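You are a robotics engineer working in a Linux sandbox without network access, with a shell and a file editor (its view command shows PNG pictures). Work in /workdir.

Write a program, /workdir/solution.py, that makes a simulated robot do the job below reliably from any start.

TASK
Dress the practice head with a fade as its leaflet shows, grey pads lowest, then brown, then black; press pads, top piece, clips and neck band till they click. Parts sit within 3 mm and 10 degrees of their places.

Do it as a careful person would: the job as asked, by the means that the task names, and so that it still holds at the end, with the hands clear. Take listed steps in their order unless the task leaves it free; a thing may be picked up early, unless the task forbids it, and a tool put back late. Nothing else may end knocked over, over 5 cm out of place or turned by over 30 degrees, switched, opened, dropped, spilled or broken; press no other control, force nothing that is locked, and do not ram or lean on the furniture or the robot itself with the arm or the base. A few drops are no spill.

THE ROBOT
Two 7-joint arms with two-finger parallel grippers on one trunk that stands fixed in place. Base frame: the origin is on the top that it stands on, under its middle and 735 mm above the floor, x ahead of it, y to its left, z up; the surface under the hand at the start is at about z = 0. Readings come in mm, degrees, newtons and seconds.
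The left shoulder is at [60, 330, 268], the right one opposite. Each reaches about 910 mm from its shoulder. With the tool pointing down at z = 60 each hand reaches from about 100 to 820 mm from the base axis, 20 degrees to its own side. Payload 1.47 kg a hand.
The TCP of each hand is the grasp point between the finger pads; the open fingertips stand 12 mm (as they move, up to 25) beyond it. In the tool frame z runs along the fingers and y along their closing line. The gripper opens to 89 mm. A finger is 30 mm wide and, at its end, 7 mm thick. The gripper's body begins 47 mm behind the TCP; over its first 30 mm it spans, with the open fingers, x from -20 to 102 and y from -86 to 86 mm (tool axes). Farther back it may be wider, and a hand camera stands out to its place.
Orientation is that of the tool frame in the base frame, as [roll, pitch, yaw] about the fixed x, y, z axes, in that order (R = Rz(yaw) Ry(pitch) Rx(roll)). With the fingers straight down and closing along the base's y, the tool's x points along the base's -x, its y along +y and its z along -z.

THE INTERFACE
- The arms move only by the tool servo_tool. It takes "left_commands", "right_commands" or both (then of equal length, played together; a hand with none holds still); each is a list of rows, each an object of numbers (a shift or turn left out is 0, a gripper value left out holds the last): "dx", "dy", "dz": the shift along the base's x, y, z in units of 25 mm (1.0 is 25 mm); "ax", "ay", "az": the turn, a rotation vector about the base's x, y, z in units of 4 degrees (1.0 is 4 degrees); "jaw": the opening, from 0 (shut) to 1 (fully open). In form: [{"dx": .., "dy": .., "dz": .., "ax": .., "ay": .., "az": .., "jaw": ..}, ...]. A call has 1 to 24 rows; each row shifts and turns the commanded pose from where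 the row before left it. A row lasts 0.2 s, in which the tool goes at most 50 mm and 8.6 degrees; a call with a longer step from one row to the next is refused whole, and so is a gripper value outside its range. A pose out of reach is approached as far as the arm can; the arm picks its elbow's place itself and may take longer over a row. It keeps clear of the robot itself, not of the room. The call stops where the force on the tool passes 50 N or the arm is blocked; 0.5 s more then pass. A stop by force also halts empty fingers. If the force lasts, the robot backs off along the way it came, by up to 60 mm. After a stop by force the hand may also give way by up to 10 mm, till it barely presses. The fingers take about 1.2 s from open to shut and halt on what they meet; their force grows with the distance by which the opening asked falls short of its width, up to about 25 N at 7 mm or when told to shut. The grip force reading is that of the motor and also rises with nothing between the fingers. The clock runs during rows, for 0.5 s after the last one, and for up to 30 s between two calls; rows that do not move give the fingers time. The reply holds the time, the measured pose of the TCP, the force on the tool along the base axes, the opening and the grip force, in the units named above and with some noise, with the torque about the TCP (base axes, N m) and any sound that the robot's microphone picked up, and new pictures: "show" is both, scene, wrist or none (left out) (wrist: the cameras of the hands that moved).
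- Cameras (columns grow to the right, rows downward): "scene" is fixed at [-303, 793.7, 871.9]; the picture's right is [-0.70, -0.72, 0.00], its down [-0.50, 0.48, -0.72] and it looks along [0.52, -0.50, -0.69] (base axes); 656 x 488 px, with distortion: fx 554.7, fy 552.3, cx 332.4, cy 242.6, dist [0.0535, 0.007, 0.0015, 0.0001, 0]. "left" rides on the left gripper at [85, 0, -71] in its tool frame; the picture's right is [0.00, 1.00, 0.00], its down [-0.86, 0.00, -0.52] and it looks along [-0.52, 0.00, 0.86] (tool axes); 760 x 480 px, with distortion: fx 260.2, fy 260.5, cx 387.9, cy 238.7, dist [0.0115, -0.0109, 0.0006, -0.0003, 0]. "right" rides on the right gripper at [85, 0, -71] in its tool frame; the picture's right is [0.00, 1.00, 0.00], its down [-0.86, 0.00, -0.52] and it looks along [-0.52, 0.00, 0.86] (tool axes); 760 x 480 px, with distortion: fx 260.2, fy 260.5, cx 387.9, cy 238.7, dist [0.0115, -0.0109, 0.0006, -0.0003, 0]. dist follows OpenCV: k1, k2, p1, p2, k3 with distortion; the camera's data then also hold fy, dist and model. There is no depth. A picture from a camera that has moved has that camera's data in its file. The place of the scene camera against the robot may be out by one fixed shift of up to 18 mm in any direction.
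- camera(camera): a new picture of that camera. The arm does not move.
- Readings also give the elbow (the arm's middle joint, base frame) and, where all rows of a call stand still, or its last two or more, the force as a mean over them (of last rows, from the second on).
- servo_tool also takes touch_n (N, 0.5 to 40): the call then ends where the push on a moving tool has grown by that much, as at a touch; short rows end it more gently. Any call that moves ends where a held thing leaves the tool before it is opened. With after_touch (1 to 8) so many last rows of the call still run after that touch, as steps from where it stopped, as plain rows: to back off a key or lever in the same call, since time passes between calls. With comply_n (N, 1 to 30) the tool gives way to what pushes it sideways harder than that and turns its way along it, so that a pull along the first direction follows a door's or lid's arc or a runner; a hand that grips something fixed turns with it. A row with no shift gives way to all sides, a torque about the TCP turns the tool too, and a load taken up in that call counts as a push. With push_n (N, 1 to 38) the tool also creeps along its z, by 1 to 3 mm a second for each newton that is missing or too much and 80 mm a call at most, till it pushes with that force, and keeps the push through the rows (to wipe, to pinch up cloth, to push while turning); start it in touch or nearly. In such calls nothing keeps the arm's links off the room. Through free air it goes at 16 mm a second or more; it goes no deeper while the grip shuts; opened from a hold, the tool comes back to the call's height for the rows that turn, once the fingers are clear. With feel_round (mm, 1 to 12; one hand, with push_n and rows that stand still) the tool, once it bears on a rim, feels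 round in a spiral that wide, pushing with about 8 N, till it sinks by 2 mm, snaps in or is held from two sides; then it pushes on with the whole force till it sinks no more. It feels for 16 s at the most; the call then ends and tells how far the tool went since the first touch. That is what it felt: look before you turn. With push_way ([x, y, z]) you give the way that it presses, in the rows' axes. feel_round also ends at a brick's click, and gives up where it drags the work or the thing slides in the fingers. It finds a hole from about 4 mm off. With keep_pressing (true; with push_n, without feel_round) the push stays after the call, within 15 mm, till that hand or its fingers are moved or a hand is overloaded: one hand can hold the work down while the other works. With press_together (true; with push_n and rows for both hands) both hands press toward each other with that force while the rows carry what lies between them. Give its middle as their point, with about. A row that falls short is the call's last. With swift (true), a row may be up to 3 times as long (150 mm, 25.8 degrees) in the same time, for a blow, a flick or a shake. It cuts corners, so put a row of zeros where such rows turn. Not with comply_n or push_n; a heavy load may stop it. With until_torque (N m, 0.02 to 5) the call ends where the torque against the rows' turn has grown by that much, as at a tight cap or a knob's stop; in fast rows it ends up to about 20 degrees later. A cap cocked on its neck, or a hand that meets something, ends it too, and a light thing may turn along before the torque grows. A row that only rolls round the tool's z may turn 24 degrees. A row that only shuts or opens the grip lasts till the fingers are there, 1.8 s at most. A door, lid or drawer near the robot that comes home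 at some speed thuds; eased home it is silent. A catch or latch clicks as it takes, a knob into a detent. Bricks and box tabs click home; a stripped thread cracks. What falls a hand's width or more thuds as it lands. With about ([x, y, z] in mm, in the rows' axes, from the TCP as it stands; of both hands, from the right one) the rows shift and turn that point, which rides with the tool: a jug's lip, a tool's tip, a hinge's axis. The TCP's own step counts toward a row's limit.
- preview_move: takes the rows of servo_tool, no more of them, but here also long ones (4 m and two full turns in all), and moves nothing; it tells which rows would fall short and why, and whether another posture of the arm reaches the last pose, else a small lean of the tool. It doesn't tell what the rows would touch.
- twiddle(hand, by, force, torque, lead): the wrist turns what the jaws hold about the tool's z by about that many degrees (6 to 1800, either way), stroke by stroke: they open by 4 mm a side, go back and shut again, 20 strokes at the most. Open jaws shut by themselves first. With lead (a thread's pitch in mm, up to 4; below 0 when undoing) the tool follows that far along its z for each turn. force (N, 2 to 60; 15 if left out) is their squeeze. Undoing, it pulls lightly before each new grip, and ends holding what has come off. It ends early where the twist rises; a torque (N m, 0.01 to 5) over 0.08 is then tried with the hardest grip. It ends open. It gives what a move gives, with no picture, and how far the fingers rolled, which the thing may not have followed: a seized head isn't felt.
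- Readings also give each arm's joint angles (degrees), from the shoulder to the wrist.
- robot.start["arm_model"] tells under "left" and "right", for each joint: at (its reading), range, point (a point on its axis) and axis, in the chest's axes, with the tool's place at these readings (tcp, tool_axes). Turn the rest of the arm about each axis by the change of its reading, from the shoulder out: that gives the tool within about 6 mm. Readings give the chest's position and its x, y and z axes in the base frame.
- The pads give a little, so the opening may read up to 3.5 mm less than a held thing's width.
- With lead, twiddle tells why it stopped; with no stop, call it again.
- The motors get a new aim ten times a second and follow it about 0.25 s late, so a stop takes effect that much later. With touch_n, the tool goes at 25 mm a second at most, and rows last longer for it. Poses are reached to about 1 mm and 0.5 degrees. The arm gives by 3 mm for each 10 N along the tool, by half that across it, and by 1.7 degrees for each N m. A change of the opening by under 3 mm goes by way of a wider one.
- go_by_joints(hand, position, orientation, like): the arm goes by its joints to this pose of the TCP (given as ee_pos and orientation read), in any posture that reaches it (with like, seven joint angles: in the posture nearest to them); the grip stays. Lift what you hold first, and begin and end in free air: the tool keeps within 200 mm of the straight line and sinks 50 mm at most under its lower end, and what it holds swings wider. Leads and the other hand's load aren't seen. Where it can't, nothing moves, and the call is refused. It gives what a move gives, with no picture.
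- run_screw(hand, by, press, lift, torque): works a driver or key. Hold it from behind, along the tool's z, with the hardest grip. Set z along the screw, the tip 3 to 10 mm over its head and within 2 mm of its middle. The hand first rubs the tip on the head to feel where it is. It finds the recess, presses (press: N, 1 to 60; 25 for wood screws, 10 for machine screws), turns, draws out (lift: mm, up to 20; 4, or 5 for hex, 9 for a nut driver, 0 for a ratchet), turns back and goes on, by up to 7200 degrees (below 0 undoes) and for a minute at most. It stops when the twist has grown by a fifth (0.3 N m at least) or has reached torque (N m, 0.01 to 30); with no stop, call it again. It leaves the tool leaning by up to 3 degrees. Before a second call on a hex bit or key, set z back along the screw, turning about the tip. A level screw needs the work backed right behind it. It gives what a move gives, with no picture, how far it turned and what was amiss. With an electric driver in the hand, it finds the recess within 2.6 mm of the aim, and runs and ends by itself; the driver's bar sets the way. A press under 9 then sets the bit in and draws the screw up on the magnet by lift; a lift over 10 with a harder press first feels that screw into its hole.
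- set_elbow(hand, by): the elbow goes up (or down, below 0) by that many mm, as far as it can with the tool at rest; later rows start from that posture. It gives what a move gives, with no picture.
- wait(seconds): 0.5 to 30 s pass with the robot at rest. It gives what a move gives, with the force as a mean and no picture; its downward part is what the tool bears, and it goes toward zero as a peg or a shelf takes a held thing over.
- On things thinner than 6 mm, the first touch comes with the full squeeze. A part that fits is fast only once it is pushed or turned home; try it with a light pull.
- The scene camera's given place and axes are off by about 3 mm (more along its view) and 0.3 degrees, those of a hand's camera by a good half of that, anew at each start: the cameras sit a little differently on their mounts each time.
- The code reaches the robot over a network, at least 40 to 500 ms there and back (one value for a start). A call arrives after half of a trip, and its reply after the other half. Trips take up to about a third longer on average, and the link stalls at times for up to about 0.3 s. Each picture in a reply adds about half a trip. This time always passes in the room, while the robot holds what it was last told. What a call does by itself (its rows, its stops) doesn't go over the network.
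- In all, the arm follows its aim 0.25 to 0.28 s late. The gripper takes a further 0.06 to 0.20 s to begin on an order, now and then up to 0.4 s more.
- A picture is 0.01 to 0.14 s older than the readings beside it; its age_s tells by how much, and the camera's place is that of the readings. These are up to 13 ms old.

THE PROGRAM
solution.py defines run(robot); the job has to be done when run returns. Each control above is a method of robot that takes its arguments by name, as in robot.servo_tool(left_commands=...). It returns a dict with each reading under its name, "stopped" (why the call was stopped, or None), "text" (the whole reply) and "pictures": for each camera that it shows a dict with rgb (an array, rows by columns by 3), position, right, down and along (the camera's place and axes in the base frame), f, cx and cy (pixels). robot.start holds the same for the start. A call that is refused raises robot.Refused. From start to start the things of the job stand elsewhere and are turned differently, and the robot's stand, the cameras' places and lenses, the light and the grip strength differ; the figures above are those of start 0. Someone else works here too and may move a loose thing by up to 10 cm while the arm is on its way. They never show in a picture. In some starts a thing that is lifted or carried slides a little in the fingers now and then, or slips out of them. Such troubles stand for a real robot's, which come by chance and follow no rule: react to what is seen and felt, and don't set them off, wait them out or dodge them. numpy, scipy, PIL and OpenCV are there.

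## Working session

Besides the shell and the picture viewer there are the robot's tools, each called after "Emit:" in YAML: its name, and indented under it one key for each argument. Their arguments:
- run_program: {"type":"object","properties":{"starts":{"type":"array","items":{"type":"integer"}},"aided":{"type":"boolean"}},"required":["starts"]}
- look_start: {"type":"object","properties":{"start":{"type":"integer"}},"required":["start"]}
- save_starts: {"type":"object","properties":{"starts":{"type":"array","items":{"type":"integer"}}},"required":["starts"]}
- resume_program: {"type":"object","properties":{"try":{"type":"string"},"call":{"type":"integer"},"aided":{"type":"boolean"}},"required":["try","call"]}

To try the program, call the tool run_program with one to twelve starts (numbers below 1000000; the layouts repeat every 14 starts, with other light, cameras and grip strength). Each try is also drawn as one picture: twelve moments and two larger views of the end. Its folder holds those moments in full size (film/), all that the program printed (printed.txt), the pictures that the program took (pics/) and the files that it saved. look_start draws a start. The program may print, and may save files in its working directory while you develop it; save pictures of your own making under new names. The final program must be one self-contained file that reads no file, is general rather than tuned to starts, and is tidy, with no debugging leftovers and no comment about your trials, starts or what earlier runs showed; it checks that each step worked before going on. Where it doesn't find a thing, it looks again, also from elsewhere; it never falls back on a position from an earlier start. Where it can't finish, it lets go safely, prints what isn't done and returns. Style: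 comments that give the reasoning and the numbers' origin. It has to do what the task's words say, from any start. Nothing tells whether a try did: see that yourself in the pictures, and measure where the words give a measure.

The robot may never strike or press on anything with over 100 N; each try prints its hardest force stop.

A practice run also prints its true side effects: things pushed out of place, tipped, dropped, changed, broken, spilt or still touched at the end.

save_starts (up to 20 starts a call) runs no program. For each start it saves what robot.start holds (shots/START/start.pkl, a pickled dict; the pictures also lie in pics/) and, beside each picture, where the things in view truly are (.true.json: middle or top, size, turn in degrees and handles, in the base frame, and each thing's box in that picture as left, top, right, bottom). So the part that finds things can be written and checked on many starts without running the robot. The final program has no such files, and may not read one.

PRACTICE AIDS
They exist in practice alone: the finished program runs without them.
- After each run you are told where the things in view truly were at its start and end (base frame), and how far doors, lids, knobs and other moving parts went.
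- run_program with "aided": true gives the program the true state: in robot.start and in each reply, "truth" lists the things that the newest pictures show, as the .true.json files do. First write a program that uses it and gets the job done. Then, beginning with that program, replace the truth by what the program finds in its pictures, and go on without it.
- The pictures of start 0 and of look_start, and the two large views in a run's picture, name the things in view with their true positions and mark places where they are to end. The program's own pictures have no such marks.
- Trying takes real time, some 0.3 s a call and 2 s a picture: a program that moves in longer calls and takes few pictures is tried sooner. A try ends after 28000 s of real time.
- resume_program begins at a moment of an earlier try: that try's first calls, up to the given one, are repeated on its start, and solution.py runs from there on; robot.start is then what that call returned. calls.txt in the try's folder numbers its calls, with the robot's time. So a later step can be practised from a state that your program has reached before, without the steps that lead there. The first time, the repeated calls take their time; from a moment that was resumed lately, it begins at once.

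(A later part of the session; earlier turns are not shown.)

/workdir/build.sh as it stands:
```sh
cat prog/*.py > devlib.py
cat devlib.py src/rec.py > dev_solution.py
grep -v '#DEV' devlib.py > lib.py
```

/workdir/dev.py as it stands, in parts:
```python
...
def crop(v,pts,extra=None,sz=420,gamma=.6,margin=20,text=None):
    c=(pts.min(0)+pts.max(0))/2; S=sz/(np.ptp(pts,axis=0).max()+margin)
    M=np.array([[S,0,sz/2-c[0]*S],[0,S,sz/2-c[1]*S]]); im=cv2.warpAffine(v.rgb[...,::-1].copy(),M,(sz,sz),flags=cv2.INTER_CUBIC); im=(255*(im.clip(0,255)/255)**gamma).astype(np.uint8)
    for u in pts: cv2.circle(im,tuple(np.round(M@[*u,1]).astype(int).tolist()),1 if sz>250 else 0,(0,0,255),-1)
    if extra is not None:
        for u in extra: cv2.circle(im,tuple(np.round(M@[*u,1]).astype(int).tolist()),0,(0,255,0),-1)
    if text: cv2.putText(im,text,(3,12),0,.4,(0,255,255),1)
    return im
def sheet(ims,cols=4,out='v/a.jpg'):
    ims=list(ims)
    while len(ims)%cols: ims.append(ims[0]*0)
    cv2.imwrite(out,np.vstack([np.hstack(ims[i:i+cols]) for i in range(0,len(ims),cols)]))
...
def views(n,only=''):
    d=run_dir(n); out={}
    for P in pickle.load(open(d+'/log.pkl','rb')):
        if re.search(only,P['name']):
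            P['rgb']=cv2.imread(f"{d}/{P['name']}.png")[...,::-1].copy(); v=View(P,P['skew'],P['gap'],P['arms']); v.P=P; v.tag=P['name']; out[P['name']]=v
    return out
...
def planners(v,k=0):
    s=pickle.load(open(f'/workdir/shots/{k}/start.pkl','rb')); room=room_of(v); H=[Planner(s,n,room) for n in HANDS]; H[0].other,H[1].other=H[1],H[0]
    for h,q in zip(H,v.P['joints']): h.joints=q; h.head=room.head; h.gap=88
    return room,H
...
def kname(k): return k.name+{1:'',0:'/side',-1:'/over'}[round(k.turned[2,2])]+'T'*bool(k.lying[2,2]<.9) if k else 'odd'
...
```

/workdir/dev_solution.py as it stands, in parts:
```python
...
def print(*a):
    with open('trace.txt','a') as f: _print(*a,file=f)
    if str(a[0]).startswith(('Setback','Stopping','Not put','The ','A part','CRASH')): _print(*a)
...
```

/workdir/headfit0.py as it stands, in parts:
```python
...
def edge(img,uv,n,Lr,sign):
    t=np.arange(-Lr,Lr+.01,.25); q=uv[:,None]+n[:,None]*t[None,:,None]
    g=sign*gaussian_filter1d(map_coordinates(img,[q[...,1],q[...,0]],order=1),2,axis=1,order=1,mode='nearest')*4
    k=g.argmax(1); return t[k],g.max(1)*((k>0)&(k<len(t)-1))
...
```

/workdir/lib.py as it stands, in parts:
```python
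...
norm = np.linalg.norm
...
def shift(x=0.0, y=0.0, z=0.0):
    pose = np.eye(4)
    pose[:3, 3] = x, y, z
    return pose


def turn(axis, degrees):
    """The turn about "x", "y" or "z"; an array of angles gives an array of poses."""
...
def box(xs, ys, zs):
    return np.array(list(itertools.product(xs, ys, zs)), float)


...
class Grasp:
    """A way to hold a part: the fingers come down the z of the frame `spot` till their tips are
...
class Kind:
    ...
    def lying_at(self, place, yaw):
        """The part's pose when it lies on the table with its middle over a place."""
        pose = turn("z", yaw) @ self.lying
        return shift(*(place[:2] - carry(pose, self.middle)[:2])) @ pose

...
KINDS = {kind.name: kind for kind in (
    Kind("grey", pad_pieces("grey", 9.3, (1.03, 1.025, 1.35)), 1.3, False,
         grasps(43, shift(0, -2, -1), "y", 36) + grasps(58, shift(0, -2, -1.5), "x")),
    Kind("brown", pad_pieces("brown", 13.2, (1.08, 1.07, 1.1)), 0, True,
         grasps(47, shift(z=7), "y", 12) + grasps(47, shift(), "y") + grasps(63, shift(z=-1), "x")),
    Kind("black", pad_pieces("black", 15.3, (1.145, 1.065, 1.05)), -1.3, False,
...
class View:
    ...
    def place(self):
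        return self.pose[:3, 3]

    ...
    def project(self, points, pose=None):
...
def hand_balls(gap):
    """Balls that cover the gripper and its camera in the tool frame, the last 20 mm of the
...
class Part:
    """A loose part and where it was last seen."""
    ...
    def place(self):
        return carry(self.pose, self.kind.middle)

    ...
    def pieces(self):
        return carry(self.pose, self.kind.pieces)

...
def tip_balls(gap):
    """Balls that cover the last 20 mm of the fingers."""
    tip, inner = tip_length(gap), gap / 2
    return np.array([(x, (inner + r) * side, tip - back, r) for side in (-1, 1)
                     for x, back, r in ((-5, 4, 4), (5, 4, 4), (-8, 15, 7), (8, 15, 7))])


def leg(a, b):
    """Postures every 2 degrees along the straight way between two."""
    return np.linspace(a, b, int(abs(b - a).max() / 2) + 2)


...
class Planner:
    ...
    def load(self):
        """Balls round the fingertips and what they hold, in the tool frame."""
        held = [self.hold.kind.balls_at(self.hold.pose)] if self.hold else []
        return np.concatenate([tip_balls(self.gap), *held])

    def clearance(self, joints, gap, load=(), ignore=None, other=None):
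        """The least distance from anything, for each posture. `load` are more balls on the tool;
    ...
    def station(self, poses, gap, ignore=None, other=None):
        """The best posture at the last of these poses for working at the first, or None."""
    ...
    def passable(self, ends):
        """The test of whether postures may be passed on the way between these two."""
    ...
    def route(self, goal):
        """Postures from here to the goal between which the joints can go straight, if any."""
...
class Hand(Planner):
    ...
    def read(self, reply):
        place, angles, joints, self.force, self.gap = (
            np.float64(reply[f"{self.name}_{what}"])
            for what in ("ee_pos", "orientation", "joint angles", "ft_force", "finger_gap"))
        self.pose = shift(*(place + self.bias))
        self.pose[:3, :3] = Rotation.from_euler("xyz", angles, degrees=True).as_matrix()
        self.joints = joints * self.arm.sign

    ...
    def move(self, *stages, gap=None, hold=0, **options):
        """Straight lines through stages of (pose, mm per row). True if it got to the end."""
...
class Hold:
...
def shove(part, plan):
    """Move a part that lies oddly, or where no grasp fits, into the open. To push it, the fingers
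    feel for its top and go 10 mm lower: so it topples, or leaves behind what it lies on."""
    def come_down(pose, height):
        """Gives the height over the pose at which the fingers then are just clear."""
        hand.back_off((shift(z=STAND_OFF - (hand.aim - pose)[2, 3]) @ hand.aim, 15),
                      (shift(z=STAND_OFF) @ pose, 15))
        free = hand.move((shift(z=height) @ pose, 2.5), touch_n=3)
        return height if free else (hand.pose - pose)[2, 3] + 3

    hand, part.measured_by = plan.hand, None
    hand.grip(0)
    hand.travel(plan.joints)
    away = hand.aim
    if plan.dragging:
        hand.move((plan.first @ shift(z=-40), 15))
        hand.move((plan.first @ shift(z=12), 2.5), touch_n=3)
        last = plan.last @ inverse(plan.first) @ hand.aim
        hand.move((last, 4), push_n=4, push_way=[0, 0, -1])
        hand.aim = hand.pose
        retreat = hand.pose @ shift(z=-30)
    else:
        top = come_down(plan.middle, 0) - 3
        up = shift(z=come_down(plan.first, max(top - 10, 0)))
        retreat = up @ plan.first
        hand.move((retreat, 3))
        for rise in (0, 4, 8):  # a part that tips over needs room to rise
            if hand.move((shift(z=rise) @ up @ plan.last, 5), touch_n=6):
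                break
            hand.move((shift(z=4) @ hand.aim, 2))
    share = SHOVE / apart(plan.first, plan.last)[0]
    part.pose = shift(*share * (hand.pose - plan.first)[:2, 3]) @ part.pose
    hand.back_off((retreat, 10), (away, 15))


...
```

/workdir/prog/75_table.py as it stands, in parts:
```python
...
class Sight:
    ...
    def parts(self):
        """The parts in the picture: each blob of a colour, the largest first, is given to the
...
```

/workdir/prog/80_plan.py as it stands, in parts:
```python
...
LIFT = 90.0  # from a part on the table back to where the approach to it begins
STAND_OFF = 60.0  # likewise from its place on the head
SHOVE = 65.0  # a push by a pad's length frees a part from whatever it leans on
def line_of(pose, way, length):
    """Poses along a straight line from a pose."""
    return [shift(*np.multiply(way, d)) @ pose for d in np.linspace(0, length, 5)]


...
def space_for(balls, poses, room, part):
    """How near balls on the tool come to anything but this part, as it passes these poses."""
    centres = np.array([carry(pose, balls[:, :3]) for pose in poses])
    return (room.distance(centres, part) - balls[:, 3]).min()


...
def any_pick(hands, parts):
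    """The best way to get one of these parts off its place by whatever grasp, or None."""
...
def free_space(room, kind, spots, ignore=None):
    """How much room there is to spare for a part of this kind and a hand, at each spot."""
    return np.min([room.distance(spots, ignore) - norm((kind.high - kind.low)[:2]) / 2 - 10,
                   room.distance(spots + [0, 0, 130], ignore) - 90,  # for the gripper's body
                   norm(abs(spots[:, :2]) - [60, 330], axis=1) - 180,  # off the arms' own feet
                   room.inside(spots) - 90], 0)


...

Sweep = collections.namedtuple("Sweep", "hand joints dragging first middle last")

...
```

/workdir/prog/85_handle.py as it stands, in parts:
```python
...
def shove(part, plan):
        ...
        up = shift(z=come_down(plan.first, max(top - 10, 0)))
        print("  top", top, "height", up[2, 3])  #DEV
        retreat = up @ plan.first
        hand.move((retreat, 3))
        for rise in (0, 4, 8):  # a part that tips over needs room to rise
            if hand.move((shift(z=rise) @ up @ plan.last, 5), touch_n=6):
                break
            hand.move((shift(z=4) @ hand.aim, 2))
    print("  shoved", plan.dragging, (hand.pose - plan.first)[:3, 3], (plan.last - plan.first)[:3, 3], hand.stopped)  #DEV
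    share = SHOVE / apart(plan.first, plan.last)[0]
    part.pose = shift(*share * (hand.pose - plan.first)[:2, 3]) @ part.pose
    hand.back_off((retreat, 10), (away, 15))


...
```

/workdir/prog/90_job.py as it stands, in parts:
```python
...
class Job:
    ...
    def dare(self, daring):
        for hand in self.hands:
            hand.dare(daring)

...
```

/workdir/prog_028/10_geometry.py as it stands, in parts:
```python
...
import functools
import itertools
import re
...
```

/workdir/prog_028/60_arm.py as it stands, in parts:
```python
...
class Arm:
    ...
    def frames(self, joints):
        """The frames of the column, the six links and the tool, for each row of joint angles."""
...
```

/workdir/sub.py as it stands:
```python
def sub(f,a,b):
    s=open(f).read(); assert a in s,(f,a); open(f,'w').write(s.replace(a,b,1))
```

```bash
cd /workdir && sed -i 's/^import itertools$/import itertools\nimport operator/' prog/10_geometry.py && sh build.sh && grep -n "go_by_joints" runs/030_start46/calls.txt | sed -n 60,110p | cut -c1-200; sed -n 20,50p runs/030_start46/trace.txt | cut -c1-250; cat src/rec.py
```

```text
125:125 258.3 s go_by_joints
126:126 261.2 s go_by_joints
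127:127 263.3 s go_by_joints
130:130 280.3 s go_by_joints
131:131 282.6 s go_by_joints
132:132 284.7 s go_by_joints
133:133 286.9 s go_by_joints
134:134 290.3 s go_by_joints
135:135 292.9 s go_by_joints
136:136 295.2 s go_by_joints
137:137 296.3 s go_by_joints
140:140 312.1 s go_by_joints
141:141 313.9 s go_by_joints
142:142 316.7 s go_by_joints
143:143 319.3 s go_by_joints
144:144 326.8 s go_by_joints
145:145 328.8 s go_by_joints
146:146 331.0 s go_by_joints
147:147 333.8 s go_by_joints
148:148 336.0 s go_by_joints
149:149 338.2 s go_by_joints
150:150 340.1 s go_by_joints
151:151 345.6 s go_by_joints
154:154 384.3 s go_by_joints
155:155 386.6 s go_by_joints
156:156 388.5 s go_by_joints
157:157 391.1 s go_by_joints
158:158 392.5 s go_by_joints
163:163 406.3 s go_by_joints
164:164 408.2 s go_by_joints
165:165 416.0 s go_by_joints
166:166 418.7 s go_by_joints
167:167 420.8 s go_by_joints
170:170 440.4 s go_by_joints
171:171 442.6 s go_by_joints
172:172 445.5 s go_by_joints
173:173 467.0 s go_by_joints
174:174 469.0 s go_by_joints
175:175 471.2 s go_by_joints
176:176 472.2 s go_by_joints
180:180 489.4 s go_by_joints
181:181 490.9 s go_by_joints
182:182 493.2 s go_by_joints
183:183 495.8 s go_by_joints
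189:189 515.3 s go_by_joints
190:190 516.3 s go_by_joints
191:191 517.4 s go_by_joints
192:192 518.3 s go_by_joints
193:193 519.3 s go_by_joints
194:194 520.3 s go_by_joints
195:195 521.3 s go_by_joints
grey left direct w 43 lean 0 cost 0 merit -50 [547.2 -67.3   7.6] t 122.5 call 58
  seen grey [545.6 -66.7   7.6] -140 ov 0.84 fit 0.85 lead 0.29 moved 2 0 ERR [-1.4  0.6] -0 066_measure
grey left direct w 43 lean 0 cost 0 merit -42 [545.6 -66.7   7.6] t 138.7 call 66
  haul (-25, -13, 17)
    push 4.9 1.0N fast 2 [-0.3 -0.2] [-1.  -0.2]
    release p=[ 0.3 -0.2  0.2] F=[0.4 0.3 0.6] gap=42.8
grey left RELAY w 43 lean -12 cost 7 merit -17 [  33.1 -178.8    7.6] t 176.7 call 90
  seen grey [  37.  -179.2    7.6] 48 ov 0.87 fit 0.83 lead 0.29 moved 4 1 ERR [ 1.2 -1.8] -1 104_measure
grey left RELAY w 43 lean -12 cost 7 merit -10 [  37.  -179.2    7.6] t 200.9 call 104
  gap 0.1 43
  short 2.847716647714797e-14 gap 0.1
Setback: the fingers didn't get hold of the grey pad.
grey left RELAY w 58 lean -12 cost 7 merit -20 [  37.  -179.2    7.6] t 223.0 call 115
Setback: the grey pad didn't show clearly where it was expected.
Setback: no hand can get at the grey pad.
grey left RELAY w 58 lean -30 cost 42 merit -84 [  32.9 -252.8    7.6] t 265.3 call 129
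  seen grey [  32.8 -252.2    7.6] 59 ov 0.78 fit 0.69 lead 0.20 moved 1 3 ERR [-0.1 -2.4] 2 139_measure
grey right RELAY w 58 lean 66 cost 52 merit -97 [  32.8 -252.2    7.6] t 297.1 call 139
  seen grey [  32.2 -253.8    7.6] 51 ov 0.74 fit 0.61 lead 0.20 moved 1 9 ERR [-1.4 -3. ] -6 152_measure
grey left RELAY w 58 lean -30 cost 42 merit -79 [  32.2 -253.8    7.6] t 345.6 call 152
  NO ROUTE [[19.0, -50.0, 115.0, 134.0, 23.0, 94.0, 143.0], [-115.0, -20.0, 0.0, 115.0, 0.0, 85.0, 0.0]]
Setback: the right arm found no way.
grey left RELAY w 58 lean -30 cost 42 merit -79 [  32.2 -253.8    7.6] t 345.6 call 152
  NO ROUTE [[19.0, -50.0, 115.0, 134.0, 23.0, 94.0, 143.0], [-115.0, -20.0, 0.0, 115.0, 0.0, 85.0, 0.0]]
Setback: the right arm found no way.
grey left RELAY w 58 lean -30 cost 42 merit -79 [  32.2 -253.8    7.6] t 345.6 call 152
  SHOVE grey [  32.2 -253.8    7.6]
    # 160 servo_tool right hand out of reach, approached as far as the arm can: row 4 (row 4: the arm would meet the robot's body; short by 3.0 mm and 0.0 degrees)
  shoved True [-53.1  50.1  -3.3] [-22.2  61.1   0. ] None
grey left RELAY w 58 lean 0 cost 0 merit -21 [ -20.8 -203.7    7.6] t 402.4 call 162
Setback: the grey pad didn't show clearly where it was expected.


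import pickle,sys,time
np.set_printoptions(precision=1,suppress=True,linewidth=200)
NAMES={'stubble pad':'grey','short hair pad':'brown','long hair pad':'black','top hair piece':'top','orange claw clip':'orange','pink claw clip':'pink','neck band':'band'}
CENTRE={'grey':(0,-1.9,2.4),'brown':(0,0,4.6),'black':(0,1.9,7),'top':(0,17.4,4.6),'orange':(0,0,1.7),'pink':(0,0,1.7),'band':(0,0,-23.6)}
_print=print
def print(*a):
    with open('trace.txt','a') as f: _print(*a,file=f)
    if str(a[0]).startswith(('Setback','Stopping','Not put','The ','A part','CRASH')): _print(*a)
def kname(k): return k.name+{1:'',0:'/side',-1:'/over'}[round(k.turned[2,2])]+'T'*bool(k.lying[2,2]<.9)
def dev_error(view,p):
    T=[t for t in (view.truth or []) if NAMES.get(t['name'])==p.kind.name]
    if not T: return ''
    c=carry(p.pose@p.kind.turned,CENTRE[p.kind.name]); t=min(T,key=lambda t:norm(t['centre']-c))
    return 'ERR %s %.0f'%(((c-t['centre'])@p.pose[:3,:3])[:2],wrap(heading(p.pose)-t['yaw']))
def st(h,seat,tag):
    if not h.hold: return
    e=six_of(inverse(seat)@h.pose@h.hold.pose)
    print(f'    {tag} p={e[:3]} F={h.force@seat[:3,:3]} gap={h.gap}')
REC=[]
class Recorder:
    def __init__(s,robot): s.robot=robot; s.start=robot.start; s.Refused=robot.Refused; s.log=[]; s.n=0; s.goes=[]; s.meets=[]; REC.append(s)
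    def __getattr__(s,name):
        def call(**kw):
            if name=='go_by_joints':
                h=s.job.hands[kw['hand']=='right']; G=dict(hand=h.name,a=h.joints,b=np.array(kw['like'])*h.arm.sign,other=h.other.joints,gap=h.gap,hold=h.hold and h.hold.kind.name,got=None,n=s.n+1); s.goes.append(G)
            try:
                r=getattr(s.robot,name)(**kw); s.n+=1
                if name=='go_by_joints': G.update(got=np.array(r[h.name+'_joint angles'])*h.arm.sign,dt=r['time']-h.time)
                if name=='servo_tool' and 'would meet' in r['text']:
                    h=s.job.hands['right_commands' in kw]; s.meets.append(dict(hand=h.name,q=np.array(r[h.name+'_joint angles'])*h.arm.sign,other=h.other.joints,gap=r[h.name+'_finger_gap'],why=r['text'].split('would meet')[1][:18]))
            except s.Refused as e: s.n+=1; print('    REFUSED',s.n,name,str(e)[:300],np.round(kw.get('like',0)),np.round(kw.get('position',0))); raise
            ex=' | '.join(x[:200] for x in r.get('text','').split('\n') if x and not x.startswith(('left_','right_','chest','time','left joints','right joints','head pan')) and 'changed by as much as was asked' not in x and x!='heard: snap' and not x.startswith('stops so far'))
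            if ex and (name!='camera' or 'heard' in ex): print('    #',s.n,name,ex[:400])
            return r
        return call
    def keep(s,hand,view,reply):
        P=dict(reply['pictures'][hand.name]); f=sys._getframe(2); names=[]
        while f and len(names)<3: names.append(f.f_code.co_name); f=f.f_back
        tag='%03d_%s'%(s.n,names[2] if names[1]=='look_at' else names[1] if s.n else hand.name); room=hand.room
        P.update(name=tag,hand=hand.name,truth=reply.get('truth'),gap=hand.gap,skew=hand.skew,head=room.head,own_head=hand.head,leaflet=room.leaflet,arms=view.arms,parts=[(kname(p.kind),p.pose) for p in room.parts],step=len(s.job.done),fallen=dict(room.fallen),hold=hand.hold and (kname(hand.hold.kind),hand.hold.first,hand.hold.pose,hand.hold.view.tag),joints=[h.joints for h in s.job.hands])
        cv2.imwrite(tag+'.png',P.pop('rgb')[...,::-1]); s.log.append(P); pickle.dump(s.log,open('log.pkl','wb')); view.truth=reply.get('truth'); view.tag=tag
        return view
_run=run
def run(robot):
    try: _run(robot)
    except Exception:
        import traceback; print('CRASH',traceback.format_exc()[-1200:])
    pickle.dump((REC[-1].goes,REC[-1].meets),open('goes.pkl','wb'))
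```

```bash
cd /workdir && cat > t_r.py <<'E'
from dev import *
G,M=pickle.load(open('runs/030_start46/goes.pkl','rb'))
v=list(views('30.46','^152').values())[0]; room,H=planners(v,46%14); h=H[1]; H[0].joints=H[0].rest
for x in H: x.dare(True)
print(h.joints)
for g in G:
    if 139<g['n']<160:
        print(g['n'],g['hand'],g['a'].round(),g['b'].round(),None if g['got'] is None else abs(g['got']-g['b']).max().round(1),g['gap'])
        if g['hand']=='right' and g['got'] is not None:
            L=leg(g['a'],g['got']); print('     clr',h.clearance(L,88,h.load(),other=H[0].joints).min().round(1),'free',h.passable(np.array([h.joints,h.rest]))(L).mean().round(2))
print(h.clearance(h.joints[None],88,h.load(),other=H[0].joints))
for i in range(4):
    t=time.time(); print(len(h.route(h.rest)),time.time()-t)
for m in M:
    h=H[m['hand']=='right']; print(m['hand'],m['q'].round(),m['gap'],m['why'],h.clearance(m['q'][None],m['gap'],other=m['other'],ignore=None), h.arm.frames(m['q'])[0,7,:3,3])
E
python3 t_r.py; cat prog/60_arm.py
```

```text
[ 18.6 -49.9 115.4 134.2  22.8  94.4 142.6]
140 left [  49.  -22. -137.  121.  -40.   34. -122.] [  51.  -17. -130.  122.  -42.   34. -117.] 1.5 88.8
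141 left [  49.  -18. -128.  122.  -42.   35. -117.] [  59.   14. -111.   89.   -6.   88.  -88.] 1.2 88.8
142 left [  58.   15. -111.   90.   -5.   88.  -89.] [ 87.  -2. -56. 102.  -2.  86. -44.] 1.0 88.8
143 left [ 86.  -3. -54. 102.  -2.  86. -44.] [115. -20.   0. 115.   0.  85.   0.] 1.9 88.8
144 right [-112.  -20.   -2.  115.   -1.   85.    1.] [-46. -24.  -8. 123.  41.  47. -40.] 1.9 88.2
     clr 141.3 free 1.0
145 right [-44. -24.  -9. 124.  40.  46. -39.] [ 21. -28. -13. 131.  82.   9. -80.] 1.1 88.2
     clr 76.7 free 1.0
146 right [ 20. -28. -13. 131.  84.   9. -81.] [  87.  -31.  -18.  139.  124.  -28. -121.] 2.2 88.2
     clr 77.7 free 1.0
147 right [  88.  -32.  -18.  140.  122.  -29. -118.] [ 153.  -35.  -24.  147.  165.  -66. -160.] 0.6 88.2
     clr 32.1 free 1.0
148 right [ 153.  -35.  -24.  147.  166.  -66. -161.] [ 133.  -40.   45.  132.  123.  -19. -144.] 5.4 88.2
     clr 14.5 free 0.92
149 right [ 135.  -40.   45.  133.  118.  -20. -139.] [ 113.  -46.  114.  116.   81.   28. -127.] 1.6 88.2
     clr 82.8 free 1.0
150 right [ 112.  -45.  116.  116.   80.   27. -127.] [125.  -7.  63. 130.  29.  82. -99.] 1.1 88.2
     clr 82.8 free 1.0
151 right [ 124.   -8.   64.  130.   30.   82. -100.] [ 17. -48. 116. 134.  21.  94. 144.] 1.9 88.2
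     clr 4.5 free 1.0
154 right [ 19. -50. 115. 134.  23.  94. 142.] [ 84. -55.  63. 123.  -6. 122. 101.] 2.0 0.0
     clr 4.5 free 1.0
155 right [ 82. -57.  63. 123.  -6. 122.  99.] [ 45. -36. -16. 119.  -9. 132.  75.] 3.6 0.0
     clr 41.8 free 1.0
156 right [ 42. -36. -14. 119.  -8. 132.  73.] [-13.   9. -42. 124.   4. 115.  99.] 0.4 0.0
     clr 60.6 free 1.0
157 right [-13.   9. -42. 124.   4. 115.  98.] [-67.  53. -70. 128.  16.  98. 124.] 0.9 0.0
     clr 69.7 free 1.0
158 right [-68.  52. -69. 128.  15.  98. 124.] [-89.  83. -74. 142.  35. 101. 112.] 0.3 0.0
     clr 20.2 free 1.0
[4.5]
  NO ROUTE [[19.0, -50.0, 115.0, 134.0, 23.0, 94.0, 143.0], [-115.0, -20.0, 0.0, 115.0, 0.0, 85.0, 0.0]]
0 3.924957513809204
  NO ROUTE [[19.0, -50.0, 115.0, 134.0, 23.0, 94.0, 143.0], [-115.0, -20.0, 0.0, 115.0, 0.0, 85.0, 0.0]]
0 3.7252185344696045
4 2.182499885559082
  NO ROUTE [[19.0, -50.0, 115.0, 134.0, 23.0, 94.0, 143.0], [-115.0, -20.0, 0.0, 115.0, 0.0, 85.0, 0.0]]
0 4.010197639465332
right [-85.  82. -69. 151.  40.  96. 111.] 0.0  the robot's body; [12.41] [ -20.59 -258.01   50.38]
left [-39.  48. -67. 119.  92.  55.  78.] 88.8  the robot's body; [13.29] [  19.56 -233.93   63.35]
left [  34.  -58. -145.   96. -132.  -31.   55.] 79.9  the robot's body; [9.22] [   6.98 -228.85   44.34]
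right [  48.   42.   83.  155.  141.  -60. -131.] 88.7  the robot's body; [12.52] [  20.22 -233.92   63.08]
left [  21.  -62. -115.  109.  139.   -8.  150.] 88.8  the robot's body; [7.93] [  21.78 -233.35   38.4 ]


# ---------------------------------------------------------------------------------- kinematics

# Link lengths, as in robot.start["arm_model"]: shoulder to elbow, elbow to wrist, wrist to TCP.
UPPER_ARM = np.array([52.5, 0, 293.0])
FOREARM = np.array([-77.5, 0, 342.5])
WRIST = np.array([-76.0, 0, 247.0])

# Balls that cover the arm: link, centre in that link's frame, radius. Link 0 is the column.
ARM_BALLS = np.array([
    (0, 0, 0, -268, 66), (0, 0, 0, -225, 52), (0, 0, 0, -185, 52), (0, 0, 0, -145, 52),
    (0, -68, 0, -238, 28), (0, 0, 0, -100, 54), (0, 0, 0, -50, 58), (1, 0, -20, 0, 58),
    (2, 0, 60, 0, 56), (2, 0, 62, 50, 54), (2, 0, 58, 100, 54), (2, 0, 0, 115, 50),
    (2, 0, 0, 165, 48), (3, 0, 0, 215, 48), (3, 15, 10, 260, 52), (3, 52, 20, 293, 56),
    (4, 0, -55, 0, 54), (4, -40, -55, 45, 52), (4, -75, -48, 88, 52), (4, -77, 0, 100, 48),
    (4, -77, 0, 150, 46), (5, 0, 0, -140, 46), (5, 20, 0, -95, 44), (5, 20, 20, -50, 44),
    (5, 0, 35, 0, 44), (6, 0, -35, 0, 48), (6, -40, -20, 0, 52), (6, -76, 0, -10, 44),
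    (6, -76, 0, 35, 44), (6, -76, 0, 75, 44)], float)
BALL_LINK = ARM_BALLS[:, 0].astype(int)


def hand_balls(gap):
    """Balls that cover the gripper and its camera in the tool frame, the last 20 mm of the
    fingers left out: those go where the work is."""
    tip, inner = tip_length(gap), gap / 2
    balls = [(86, 0, -86, 24), (55, 0, -105, 16), (-40, 0, -100, 26)]
    for side in (-1, 1):
        balls += [(0, 14 * side, -135, 38), (3, 20 * side, -100, 36), (5, 26 * side, -70, 29),
                  (0, (inner + 30) * side, tip - 77, 16), (0, (inner + 17) * side, tip - 56, 17),
                  (0, (inner + 2) * side, tip - 36, 17)]
    return np.array(balls, float)


def wrap(degrees):
    return (degrees + 180) % 360 - 180


class Arm:
    """One arm's geometry. The left arm is the right one's mirror image, so its odd joints read
    the other way round; joint angles are kept here with the right arm's signs."""

    def __init__(self, start, hand):
        model = start["arm_model"][hand]
        odd = np.sign(model["axis"][0][2])
        self.sign = np.array([odd, 1, odd, 1, odd, 1, odd])
        self.base = shift(*np.add(start["chest position"], model["point"][0]))
        self.low, self.high = np.array(model["range"]).T
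        self.cover = np.c_[ARM_BALLS[:, 1:4] * [1, odd, 1], np.ones(len(ARM_BALLS))]

    def frames(self, joints):
        """The frames of the column, the six links and the tool, for each row of joint angles."""
        q = np.atleast_2d(joints).T
        steps = (turn("z", q[0]), turn("y", q[1]), turn("z", q[2]),
                 shift(*UPPER_ARM) @ turn("y", q[3]), shift(*FOREARM) @ turn("z", q[4]),
                 turn("y", q[5]), shift(*WRIST) @ turn("z", q[6] + 180))
        first = np.broadcast_to(self.base, steps[0].shape)
        return np.stack(list(itertools.accumulate(steps, np.matmul, initial=first)), 1)

    def balls(self, joints, on_tool):
        """Centres and radii of the arm's balls, followed by those given in the tool frame."""
        frames = self.frames(joints)
        arm = (frames[:, BALL_LINK, :3] @ self.cover[..., None])[..., 0]
        hand = on_tool[:, :3] @ frames[:, 7, :3, :3].transpose(0, 2, 1) + frames[:, 7, None, :3, 3]
        return np.concatenate([arm, hand], 1), np.r_[ARM_BALLS[:, 4], on_tool[:, 3]]

    def slack(self, joints):
        """How far the tightest joint is from its end."""
        return np.minimum(joints - self.low, self.high - joints).min(-1)

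    def postures(self, pose, step=2.0):
        """The postures that reach a pose. With the last joint fixed the wrist's place is known
        and the other six follow in closed form, so that joint is swept."""
        q7 = np.repeat(np.arange(-172.0, 173, step), 2)
        link6 = pose @ turn("z", -q7 - 180) @ shift(*-WRIST)
        reach = link6[:, :3, 3] - self.base[:3, 3]
        upper, fore = norm(UPPER_ARM), norm(FOREARM)
        with np.errstate(invalid="ignore"):
            bend = np.arccos(((reach ** 2).sum(1) - upper ** 2 - fore ** 2) / (2 * upper * fore))
            q4 = np.degrees(bend + np.arcsin(UPPER_ARM[0] / upper) - np.arcsin(FOREARM[0] / fore))
            in4 = FOREARM + turn("y", -q4)[:, :3, :3] @ UPPER_ARM
            in6 = np.einsum("nij,ni->nj", link6[:, :3, :3], reach)
            spread = np.arccos(in4[:, 2] / np.hypot(in6[:, 0], in6[:, 2]))
        q6 = np.degrees(np.arctan2(-in6[:, 0], in6[:, 2]) + spread * np.resize([1, -1], len(q7)))
        in5 = np.einsum("nij,nj->ni", turn("y", q6)[:, :3, :3], in6)
        q5 = np.degrees(np.arctan2(0, in4[:, 0]) - np.arctan2(in5[:, 1], in5[:, 0]))
        link3 = link6 @ turn("y", -q6) @ turn("z", -q5) @ turn("y", -q4)
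        q1 = np.degrees(np.arctan2(link3[:, 1, 2], link3[:, 0, 2]))
        q2 = np.degrees(np.arccos(np.clip(link3[:, 2, 2], -1, 1)))
        q3 = np.degrees(np.arctan2(link3[:, 2, 1], -link3[:, 2, 0]))
        joints = wrap(np.r_[np.c_[q1, q2, q3, q4, q5, q6, q7],
                            np.c_[q1 + 180, -q2, q3 + 180, q4, q5, q6, q7]])
        return joints[self.slack(joints) > 3]

    def follow(self, joints, poses):
        """The postures that the arm passes when the tool goes through these nearby poses with
        the least joint motion, for several first postures at once. NaN: it can't follow."""
        joints, passed = np.atleast_2d(joints).copy(), []
        for pose in poses:
            for _ in range(3):
                frames = self.frames(joints)
                tool = frames[:, 7]
                axes = np.stack([frames[:, j + 1, :3, 2 - j % 2] for j in range(7)], 1)
                levers = tool[:, None, :3, 3] - frames[:, 1:, :3, 3]
                jacobian = np.concatenate([np.cross(axes, levers) / 300, axes], -1)
                twist = np.cross(tool[:, :3, :3], pose[:3, :3], axis=-2).sum(-1) / 2
                error = np.c_[(pose[:3, 3] - tool[:, :3, 3]) / 300, twist]
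                gram = jacobian.transpose(0, 2, 1) @ jacobian + 1e-4 * np.eye(6)
                joints += np.degrees(jacobian @ np.linalg.solve(gram, error[..., None]))[..., 0]
            passed.append(np.where(norm(error, axis=1, keepdims=True) < 0.002, joints, np.nan))
        return np.stack(passed, 1)
```

```bash
cd /workdir && python3 - <<'E'
from sub import sub
s=open('prog/80_plan.py').read()
i=s.index('Sweep = collections')
s=s[:i]+'''Sweep = collections.namedtuple("Sweep", "merit hand joints dragging first middle last")


def sweeps(hands, part, dragging):
    """The ways in which shut fingers can move a part toward more room. To push it they come down
    behind it however it may be turned; to drag it they bear on its top."""
    room, frames = hands[0].room, turn("z", np.arange(0, 360, 20))
    space = free_space(room, part.kind, part.place + SHOVE * frames[:, :3, 1], part)
    # Chance decides among the roomy ways, so that a second push differs from the first.
    space = np.minimum(space, 10) + 25 * hands[0].random.random(len(space))
    corners, balls = part.pieces - part.place, np.r_[tip_balls(0), hand_balls(0)]
    # Fingers that lean back push best: their taper then doesn't wedge the part onto the table.
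    stances = [(30, 270), (-30, 90), *itertools.product((0, 30, -30, 50, 68), (90, 270, 0, 180))]
    # A part that leans on something can only be pushed along it, by its outer edge.
    for side, frame in itertools.product((0,) if dragging else (0, 18, -18),
                                         frames[np.argsort(-space)[:11]]):
        way = frame[:3, 1]
        if dragging:
            ahead = 0.55 * (corners @ way).max()
            height, stroke = part.pieces[..., 2].max(), (ahead, ahead, ahead + SHOVE)
        else:
            behind, rear = -norm(corners, axis=-1).max() - 20, (corners @ way).min() - 7
            height, stroke = 3, (behind, 0, rear + SHOVE)
        for (lean, yaw), hand in itertools.product(stances, hands):
            middle = Grasp(0, shift(*part.place[:2], height) @ frame @ shift(side), yaw, lean).tool
            first, _, last = low = [shift(*way * along) @ middle for along in stroke]
            poses = low[:0:-1] + line_of(first, -first[:3, 2], LIFT)
            high = shift(z=0 if dragging else STAND_OFF) @ low
            if space_for(balls, [*poses, *high], room, part) > 0:
                if station := hand.station(poses, 0, part):
                    yield Sweep(station.merit, hand, station.joints, dragging, first, middle, last)


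def sweep(hands, part):
    """The first easy way to push a part, or else to drag it; failing that the best one, if any."""
    found = []
    for dragging in (False, True):
        for plan in itertools.islice(sweeps(hands, part, dragging), 60):
            if plan.merit > -30:
                return plan
            found.append(plan)
    return max(found, key=lambda plan: plan.merit - 10 * plan.dragging, default=None)
'''
open('prog/80_plan.py','w').write(s)
E
sh build.sh
cat > t_sweep.py <<'E'
from dev import *
import sys
run,num=sys.argv[1].split(':'); v=list(views(run,'^'+num).values())[0]
room,H=planners(v,int(run.split('.')[1])%14); xy=np.array(sys.argv[2:4],float); room.parts=[p for p in room.parts if norm(p.place[:2]-xy)>30]
k=KINDS['grey']; p=Part(k,k.lying_at(xy,float(sys.argv[4]))); room.parts.append(p)
for d in (False,True):
    for h in H: h.dare(d); h.joints=h.rest
    for dr in (False,True):
        t=time.time(); S=list(itertools.islice(sweeps(H,p,dr),200)); print(d,dr,len(S),'t %.1f'%(time.time()-t),np.round([s.merit for s in S[:12]]),'best',max([(round(s.merit),i) for i,s in enumerate(S)],default=None))
    t=time.time(); s=sweep(H,p); print(d,'t %.1f'%(time.time()-t),s and (round(s.merit),s.hand.name,s.dragging,s.joints.round(),s.middle[:3,3],(s.last-s.first)[:3,3],s.first[:3,2]), s and len(s.hand.route(s.joints)))
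    t=time.time(); k=any_pick(H,[p]); print('  pick t %.1f'%(time.time()-t),k and (k.hand.name,k.merit,k.grasp.lean,len(k.hand.route(k.station.joints))))
E
python3 t_sweep.py 30.46:152 32 -252 57 & python3 t_sweep.py 30.54:359 54 11 -72 > /tmp/o2; wait; cat /tmp/o2
```

```text
False False 4 t 17.5 [-33. -57. -46. -42.] best (-33, 0)
False True 5 t 7.5 [-27. -45. -21. -33. -26.] best (-21, 2)
False t 20.7 (-26, 'right', True, array([ 30., -43., 121., 135.,  12.,  91., 146.]), array([  14.03, -245.46,   38.45]), array([22.23, 61.08,  0.  ]), array([ 0.87, -0.32, -0.37])) 2
  pick t 8.9 None
True False 21 t 19.5 [-35. -49. -31. -51. -31. -38. -46. -40. -21. -49. -36. -38.] best (-21, 12)
True True 43 t 7.6 [-37. -34. -58. -26. -53. -12. -29. -12. -24. -18. -35. -22.] best (-12, 7)
True t 15.9 (-21, 'left', False, array([-52.,  63., -81., 104.,  93.,  88.,  65.]), array([  14.89, -237.64,   31.51]), array([52.77, 62.88,  0.  ]), array([ 0.38, -0.32, -0.87])) 3
  NO ROUTE [[115.0, -20.0, 0.0, 115.0, 0.0, 85.0, 0.0], [-31.0, 48.0, -79.0, 123.0, 89.0, 62.0, 80.0]]
  pick t 9.6 ('left', np.float64(-83.16535308896478), -30, 0)
False False 0 t 1.2 [] best None
False True 18 t 1.3 [-13.  -3. -19. -18. -46. -23. -34. -17. -44. -25. -44. -25.] best (-3, 13)
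False t 1.6 (-25, 'right', True, array([  26.,   24.,   56.,  117.,   -4.,   75., -144.]), array([56.79, 14.32, 43.97]), array([41.78, 49.79,  0.  ]), array([-0.32, -0.38, -0.87])) 2
  pick t 0.6 None
True False 0 t 1.3 [] best None
True True 18 t 1.3 [-46. -19. -34. -15. -13.  -3. -19. -18. -44. -25. -44. -25.] best (-3, 13)
True t 1.3 (-25, 'right', True, array([  26.,   24.,   56.,  117.,   -4.,   75., -144.]), array([56.79, 14.32, 43.97]), array([41.78, 49.79,  0.  ]), array([-0.32, -0.38, -0.87])) 2
  pick t 0.6 None
```

```bash
cd /workdir && cat > t_c.py <<'E'
from dev import *
V=views('30.54','_measure'); ims=[]
for v in V.values():
    if int(v.tag[:3])>150 and len(ims)<8:
        u=v.project(box((30,100),(-25,50),(0,50)))
        if (u>0).all() and (u<[760,480]).all(): ims.append(crop(v,u,sz=330,text=v.tag,margin=30))
        T=[t for t in v.P['truth'] or [] if t['name']=='stubble pad' and t['centre'][0]<120]
        if T: print(v.tag,np.round(T[0]['centre']),T[0].get('tilt'),T[0]['yaw'])
sheet(ims)
v=V['359_measure']; room,H=planners(v,54%14); print([(kname(p.kind),p.place.round()) for p in room.parts if p.place[0]<200])
E
python3 t_c.py
```

```text
163_measure [62. 14. 22.] 113 96.0
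263_measure [62. 14. 22.] 114 102.0
285_measure [62. 15. 22.] 115 111.0
308_measure [62. 13. 22.] 116 107.0
330_measure [63. 12. 22.] 116 112.0
338_measure [63. 12. 22.] 116 111.0
356_measure [63. 12. 22.] 117 110.0
359_measure [63. 12. 22.] 117 109.0
[('brown', array([120., -99.,  10.])), ('pink', array([ 151., -200.,   14.])), ('grey/over', array([58.,  6.,  8.]))]
```

View /workdir/v/a.jpg

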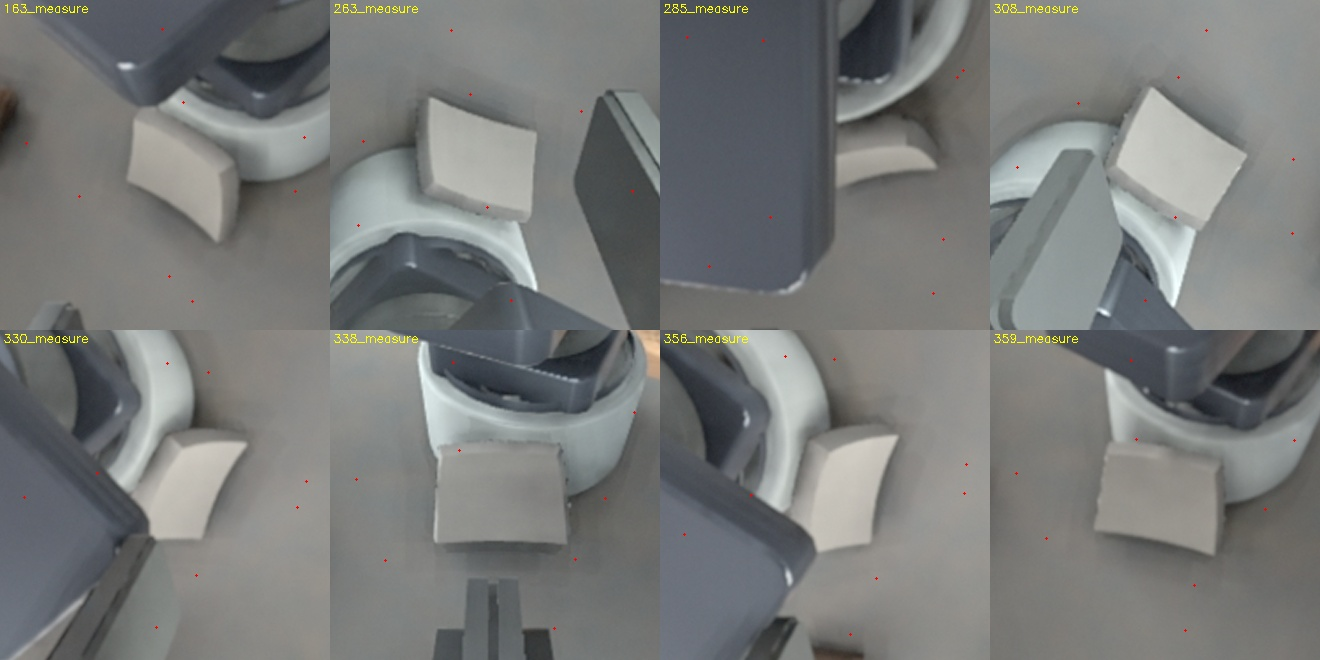

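```bash
cd /workdir && cat > t_c.py <<'E'
from dev import *
v=views('30.54','359_measure')['359_measure']; room,H=planners(v,54%14); xy=np.array([54,11.]); room.parts=[p for p in room.parts if norm(p.place[:2]-xy)>30]
k=KINDS['grey']; part=Part(k,k.lying_at(xy,-72)); frames=turn("z", np.arange(0, 360, 20))
space = free_space(room, part.kind, part.place + SHOVE * frames[:, :3, 1], part); print(space.round())
corners, balls = part.pieces - part.place, np.r_[tip_balls(0), hand_balls(0)]
stances = [(30, 270), (-30, 90), *itertools.product((0, 30, -30, 50, 68), (90, 270, 0, 180))]
for i,frame in enumerate(frames):
  way=frame[:3,1]; out=[]
  for side in (0,18,-18):
    behind, rear = -norm(corners, axis=-1).max() - 20, (corners @ way).min() - 7
    height, stroke = 3, (behind, 0, rear + SHOVE); S=[]
    for lean,yaw in stances:
        middle = Grasp(0, shift(*part.place[:2], height) @ frame @ shift(side), yaw, lean).tool
        first, _, last = low = [shift(*way * along) @ middle for along in stroke]
        poses = low[:0:-1] + line_of(first, -first[:3, 2], LIFT)
        S.append((round(space_for(balls,poses,room,part)),round(space_for(balls,shift(z=60)@low,room,part)),lean,yaw))
    out.append(max(S,key=lambda s:min(s[:2])))
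  print(way.round(1),round(space[i]),out)
E
python3 t_c.py
```

```text
[ -38.  -44.  -56.  -73.  -92. -111.  -91.  -75.  -63.  -57.  -56.  -56.  -47.  -41.  -41.  -45.  -44.  -39.]
[-0.  1.  0.] -38 [(-13, -27, 30, 0), (4, -10, 30, 0), (-25, -28, 50, 0)]
[-0.3  0.9  0. ] -44 [(-7, -16, 50, 0), (1, -12, 30, 0), (-26, -23, 68, 0)]
[-0.6  0.8  0. ] -56 [(-9, -12, 68, 0), (9, -4, 68, 0), (-27, -23, 68, 0)]
[-0.9  0.5  0. ] -73 [(-19, -13, 68, 0), (-1, -5, 68, 0), (-34, -28, 68, 0)]
[-1.   0.2  0. ] -92 [(-29, -23, 68, 0), (-14, -9, 68, 0), (-40, -31, 68, 0)]
[-1.  -0.2  0. ] -111 [(-37, -29, 68, 270), (-31, -25, 68, 270), (-33, -27, 68, 270)]
[-0.9 -0.5  0. ] -91 [(-34, -27, 68, 270), (-38, -30, 68, 270), (-19, -13, 68, 180)]
[-0.6 -0.8  0. ] -75 [(-22, -21, 68, 270), (-36, -30, 68, 270), (-13, -19, 30, 180)]
[-0.3 -0.9  0. ] -63 [(-17, -21, 68, 270), (-33, -28, 50, 180), (0, -17, 68, 270)]
[-0. -1.  0.] -57 [(-10, -12, 68, 180), (-21, -22, 68, 180), (6, -6, 50, 180)]
[ 0.3 -0.9  0. ] -56 [(-3, -12, 68, 180), (-21, -23, 68, 180), (-4, -4, 68, 180)]
[ 0.6 -0.8  0. ] -56 [(-4, -12, 68, 180), (-20, -23, 68, 180), (13, -4, 68, 180)]
[ 0.9 -0.5  0. ] -47 [(-20, -14, 68, 180), (-37, -30, 68, 180), (-2, -5, 68, 180)]
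[ 1.  -0.2  0. ] -41 [(-37, -30, 68, 180), (-53, -50, 50, 270), (-19, -13, 68, 180)]
[1.  0.2 0. ] -41 [(-53, -42, 50, 90), (-41, -33, 68, 0), (-38, -30, 68, 180)]
[0.9 0.5 0. ] -45 [(-40, -32, 68, 0), (-22, -16, 68, 0), (-52, -42, 50, 90)]
[0.6 0.8 0. ] -44 [(-22, -16, 68, 0), (-9, -13, 50, 0), (-40, -32, 68, 0)]
[0.3 0.9 0. ] -39 [(-10, -16, 50, 0), (-6, -9, 50, 0), (-25, -28, 50, 0)]
```

```bash
cd /workdir && python3 - <<'E'
from sub import sub
s=open('prog/80_plan.py').read()
i=s.index('Sweep = collections')
s=s[:i]+'''Sweep = collections.namedtuple("Sweep", "merit hand joints manner first middle last")


def sweeps(hands, part, manner):
    """The ways in which shut fingers can move a part toward more room. To "topple" or "push" it
    they come down behind it however it may be turned; to "drag" it they bear on its top."""
    room, frames = hands[0].room, turn("z", np.arange(0, 360, 20))
    space = free_space(room, part.kind, part.place + SHOVE * frames[:, :3, 1], part)
    # Chance decides among the roomy ways, so that a second push differs from the first.
    space = np.minimum(space, 10) + 25 * hands[0].random.random(len(space))
    corners, balls = part.pieces - part.place, np.r_[tip_balls(0), hand_balls(0)]
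    # Fingers that lean back push best: their taper then doesn't wedge the part onto the table.
    stances = [(30, 270), (-30, 90), *itertools.product((0, 30, -30, 50, 68), (90, 270, 0, 180))]
    # A part that leans on a fixture can only be pushed along that, by its outer edge.
    sides = (0, 9, -9, 18, -18) if manner == "push" else (0,)
    for side, frame in itertools.product(sides, frames[np.argsort(-space)[:12]]):
        way = frame[:3, 1]
        if manner == "drag":
            ahead = 0.55 * (corners @ way).max()
            height, stroke = part.pieces[..., 2].max(), (ahead, ahead, ahead + SHOVE)
        else:
            behind, rear = -norm(corners, axis=-1).max() - 20, (corners @ way).min() - 7
            height, stroke = 3, (behind, 0, rear + SHOVE)
        for (lean, yaw), hand in itertools.product(stances, hands):
            middle = Grasp(0, shift(*part.place[:2], height) @ frame @ shift(side), yaw, lean).tool
            first, _, last = low = [shift(*way * along) @ middle for along in stroke]
            poses = low[:0:-1] + line_of(first, -first[:3, 2], LIFT)
            high = shift(z=STAND_OFF * (manner == "topple")) @ low
            if space_for(balls, [*poses, *high], room, part) > 0:
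                if station := hand.station(poses, 0, part):
                    yield Sweep(station.merit, hand, station.joints, manner, first, middle, last)


def sweep(hands, part):
    """The first easy way to move a part with shut fingers, else the least hard one, or None."""
    found = []
    for manner in ("topple", "push", "drag"):
        for plan in itertools.islice(sweeps(hands, part, manner), 40):
            if plan.merit > -30:
                return plan
            found.append(plan)
    return max(found, key=lambda plan: plan.merit, default=None)
'''
open('prog/80_plan.py','w').write(s)
f='prog/85_handle.py'
sub(f,'''into the open. To push it, the fingers
    feel for its top and go 10 mm lower: so it topples, or leaves behind what it lies on."""''','''into the open. To topple it, the
    fingers feel for its top and go 10 mm lower: so it falls, or leaves behind what it lies on."""''')
sub(f,'if plan.dragging:','if plan.manner == "drag":')
sub(f,'''        top = come_down(plan.middle, 0) - 3
        up = shift(z=come_down(plan.first, max(top - 10, 0)))
        print("  top", top, "height", up[2, 3])  #DEV
        retreat = up @ plan.first
        hand.move((retreat, 3))
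        for rise in (0, 4, 8):  # a part that tips over needs room to rise
            if hand.move((shift(z=rise) @ up @ plan.last, 5), touch_n=6):
''','''        height = 0
        if plan.manner == "topple":
            top = come_down(plan.middle, 0) - 3
            height = come_down(plan.first, max(top - 10, 0))
            print("  top", top, "height", height)  #DEV
        retreat = shift(z=height) @ plan.first
        hand.move((retreat, 3), touch_n=6)
        for rise in (0, 4, 8):  # a part that tips over needs room to rise
            if hand.move((shift(z=height + rise) @ plan.last, 5), touch_n=6):
''')
sub(f,'"  shoved", plan.dragging','"  shoved", plan.manner')
E
sed -i 's/for dr in (False,True)/for dr in ("topple","push","drag")/; s/s.dragging/s.manner/' t_sweep.py t_b.py; grep -n dragging *.py prog/* src/* | grep -v "lib.py\|solution.py"; sh build.sh
python3 t_sweep.py 30.46:152 32 -252 57 & python3 t_sweep.py 30.54:359 54 11 -72 > /tmp/o2; wait; cat /tmp/o2
```

```text
t_cover.py:21:            if w:=sweep(H,p): how+='d' if w.dragging else 's'; d=(w.last-w.first)[:3,3]; p.pose=shift(*d/norm(d)*55)@p.pose; continue
False topple 0 t 8.3 [] best None
False push 4 t 41.7 [-33. -57. -46. -42.] best (-33, 0)
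False drag 5 t 9.1 [-27. -45. -21. -33. -26.] best (-21, 2)
False t 46.2 (-27, 'left', 'drag', array([  26.,  -63., -123.,   81.,   -2.,   74., -108.]), array([  19.2 , -252.  ,   42.54]), array([ 0., 65.,  0.]), array([ 0.77, -0.  , -0.64])) 4
  pick t 10.7 None
True topple 4 t 8.5 [-35. -49. -31. -51.] best (-31, 2)
True push 39 t 45.6 [-35. -49. -31. -51. -45. -41. -26. -49. -45. -48. -38. -34.] best (-21, 28)
True drag 43 t 11.4 [-34. -58. -26. -53. -12. -29. -12. -24. -37. -42. -51. -18.] best (-12, 6)
True t 26.1 (-26, 'left', 'push', array([-62.,  10., -21., 138.,  57.,   5., 123.]), array([  29.68, -238.87,   31.51]), array([-81.09, -14.3 ,   0.  ]), array([ 0.09, -0.49, -0.87])) 2
  pick t 12.5 ('left', np.float64(-83.16535308896478), -30, 3)
False topple 0 t 0.5 [] best None
False push 30 t 4.5 [-32. -18. -33.  -8. -42. -28. -32. -32. -30. -43. -35. -23.] best (-4, 27)
False drag 22 t 2.0 [-27. -24. -44. -25. -44. -25. -26.  -3. -25. -15. -13.  -3.] best (-3, 11)
False t 2.2 (-8, 'right', 'push', array([  36.,   50.,   48.,   93.,   -2.,   89., -135.]), array([70.7 , 25.01, 30.08]), array([ 53.99, -64.34,   0.  ]), array([-0.59, -0.49, -0.64])) 2
  pick t 0.8 None
True topple 0 t 0.6 [] best None
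True push 33 t 4.8 [-31. -18. -33.  -8. -42. -28. -35. -23. -37. -26. -30. -43.] best (-4, 30)
True drag 22 t 1.9 [-44. -25. -44. -25. -26.  -3. -25. -15. -46. -19. -34. -15.] best (-3, 15)
True t 2.4 (-18, 'right', 'push', array([  54.,   31.,   11.,  106.,   28.,   82., -148.]), array([74.48, 18.46, 30.08]), array([ 29.07, -79.87,   0.  ]), array([-0.72, -0.26, -0.64])) 2
  pick t 1.0 None
```

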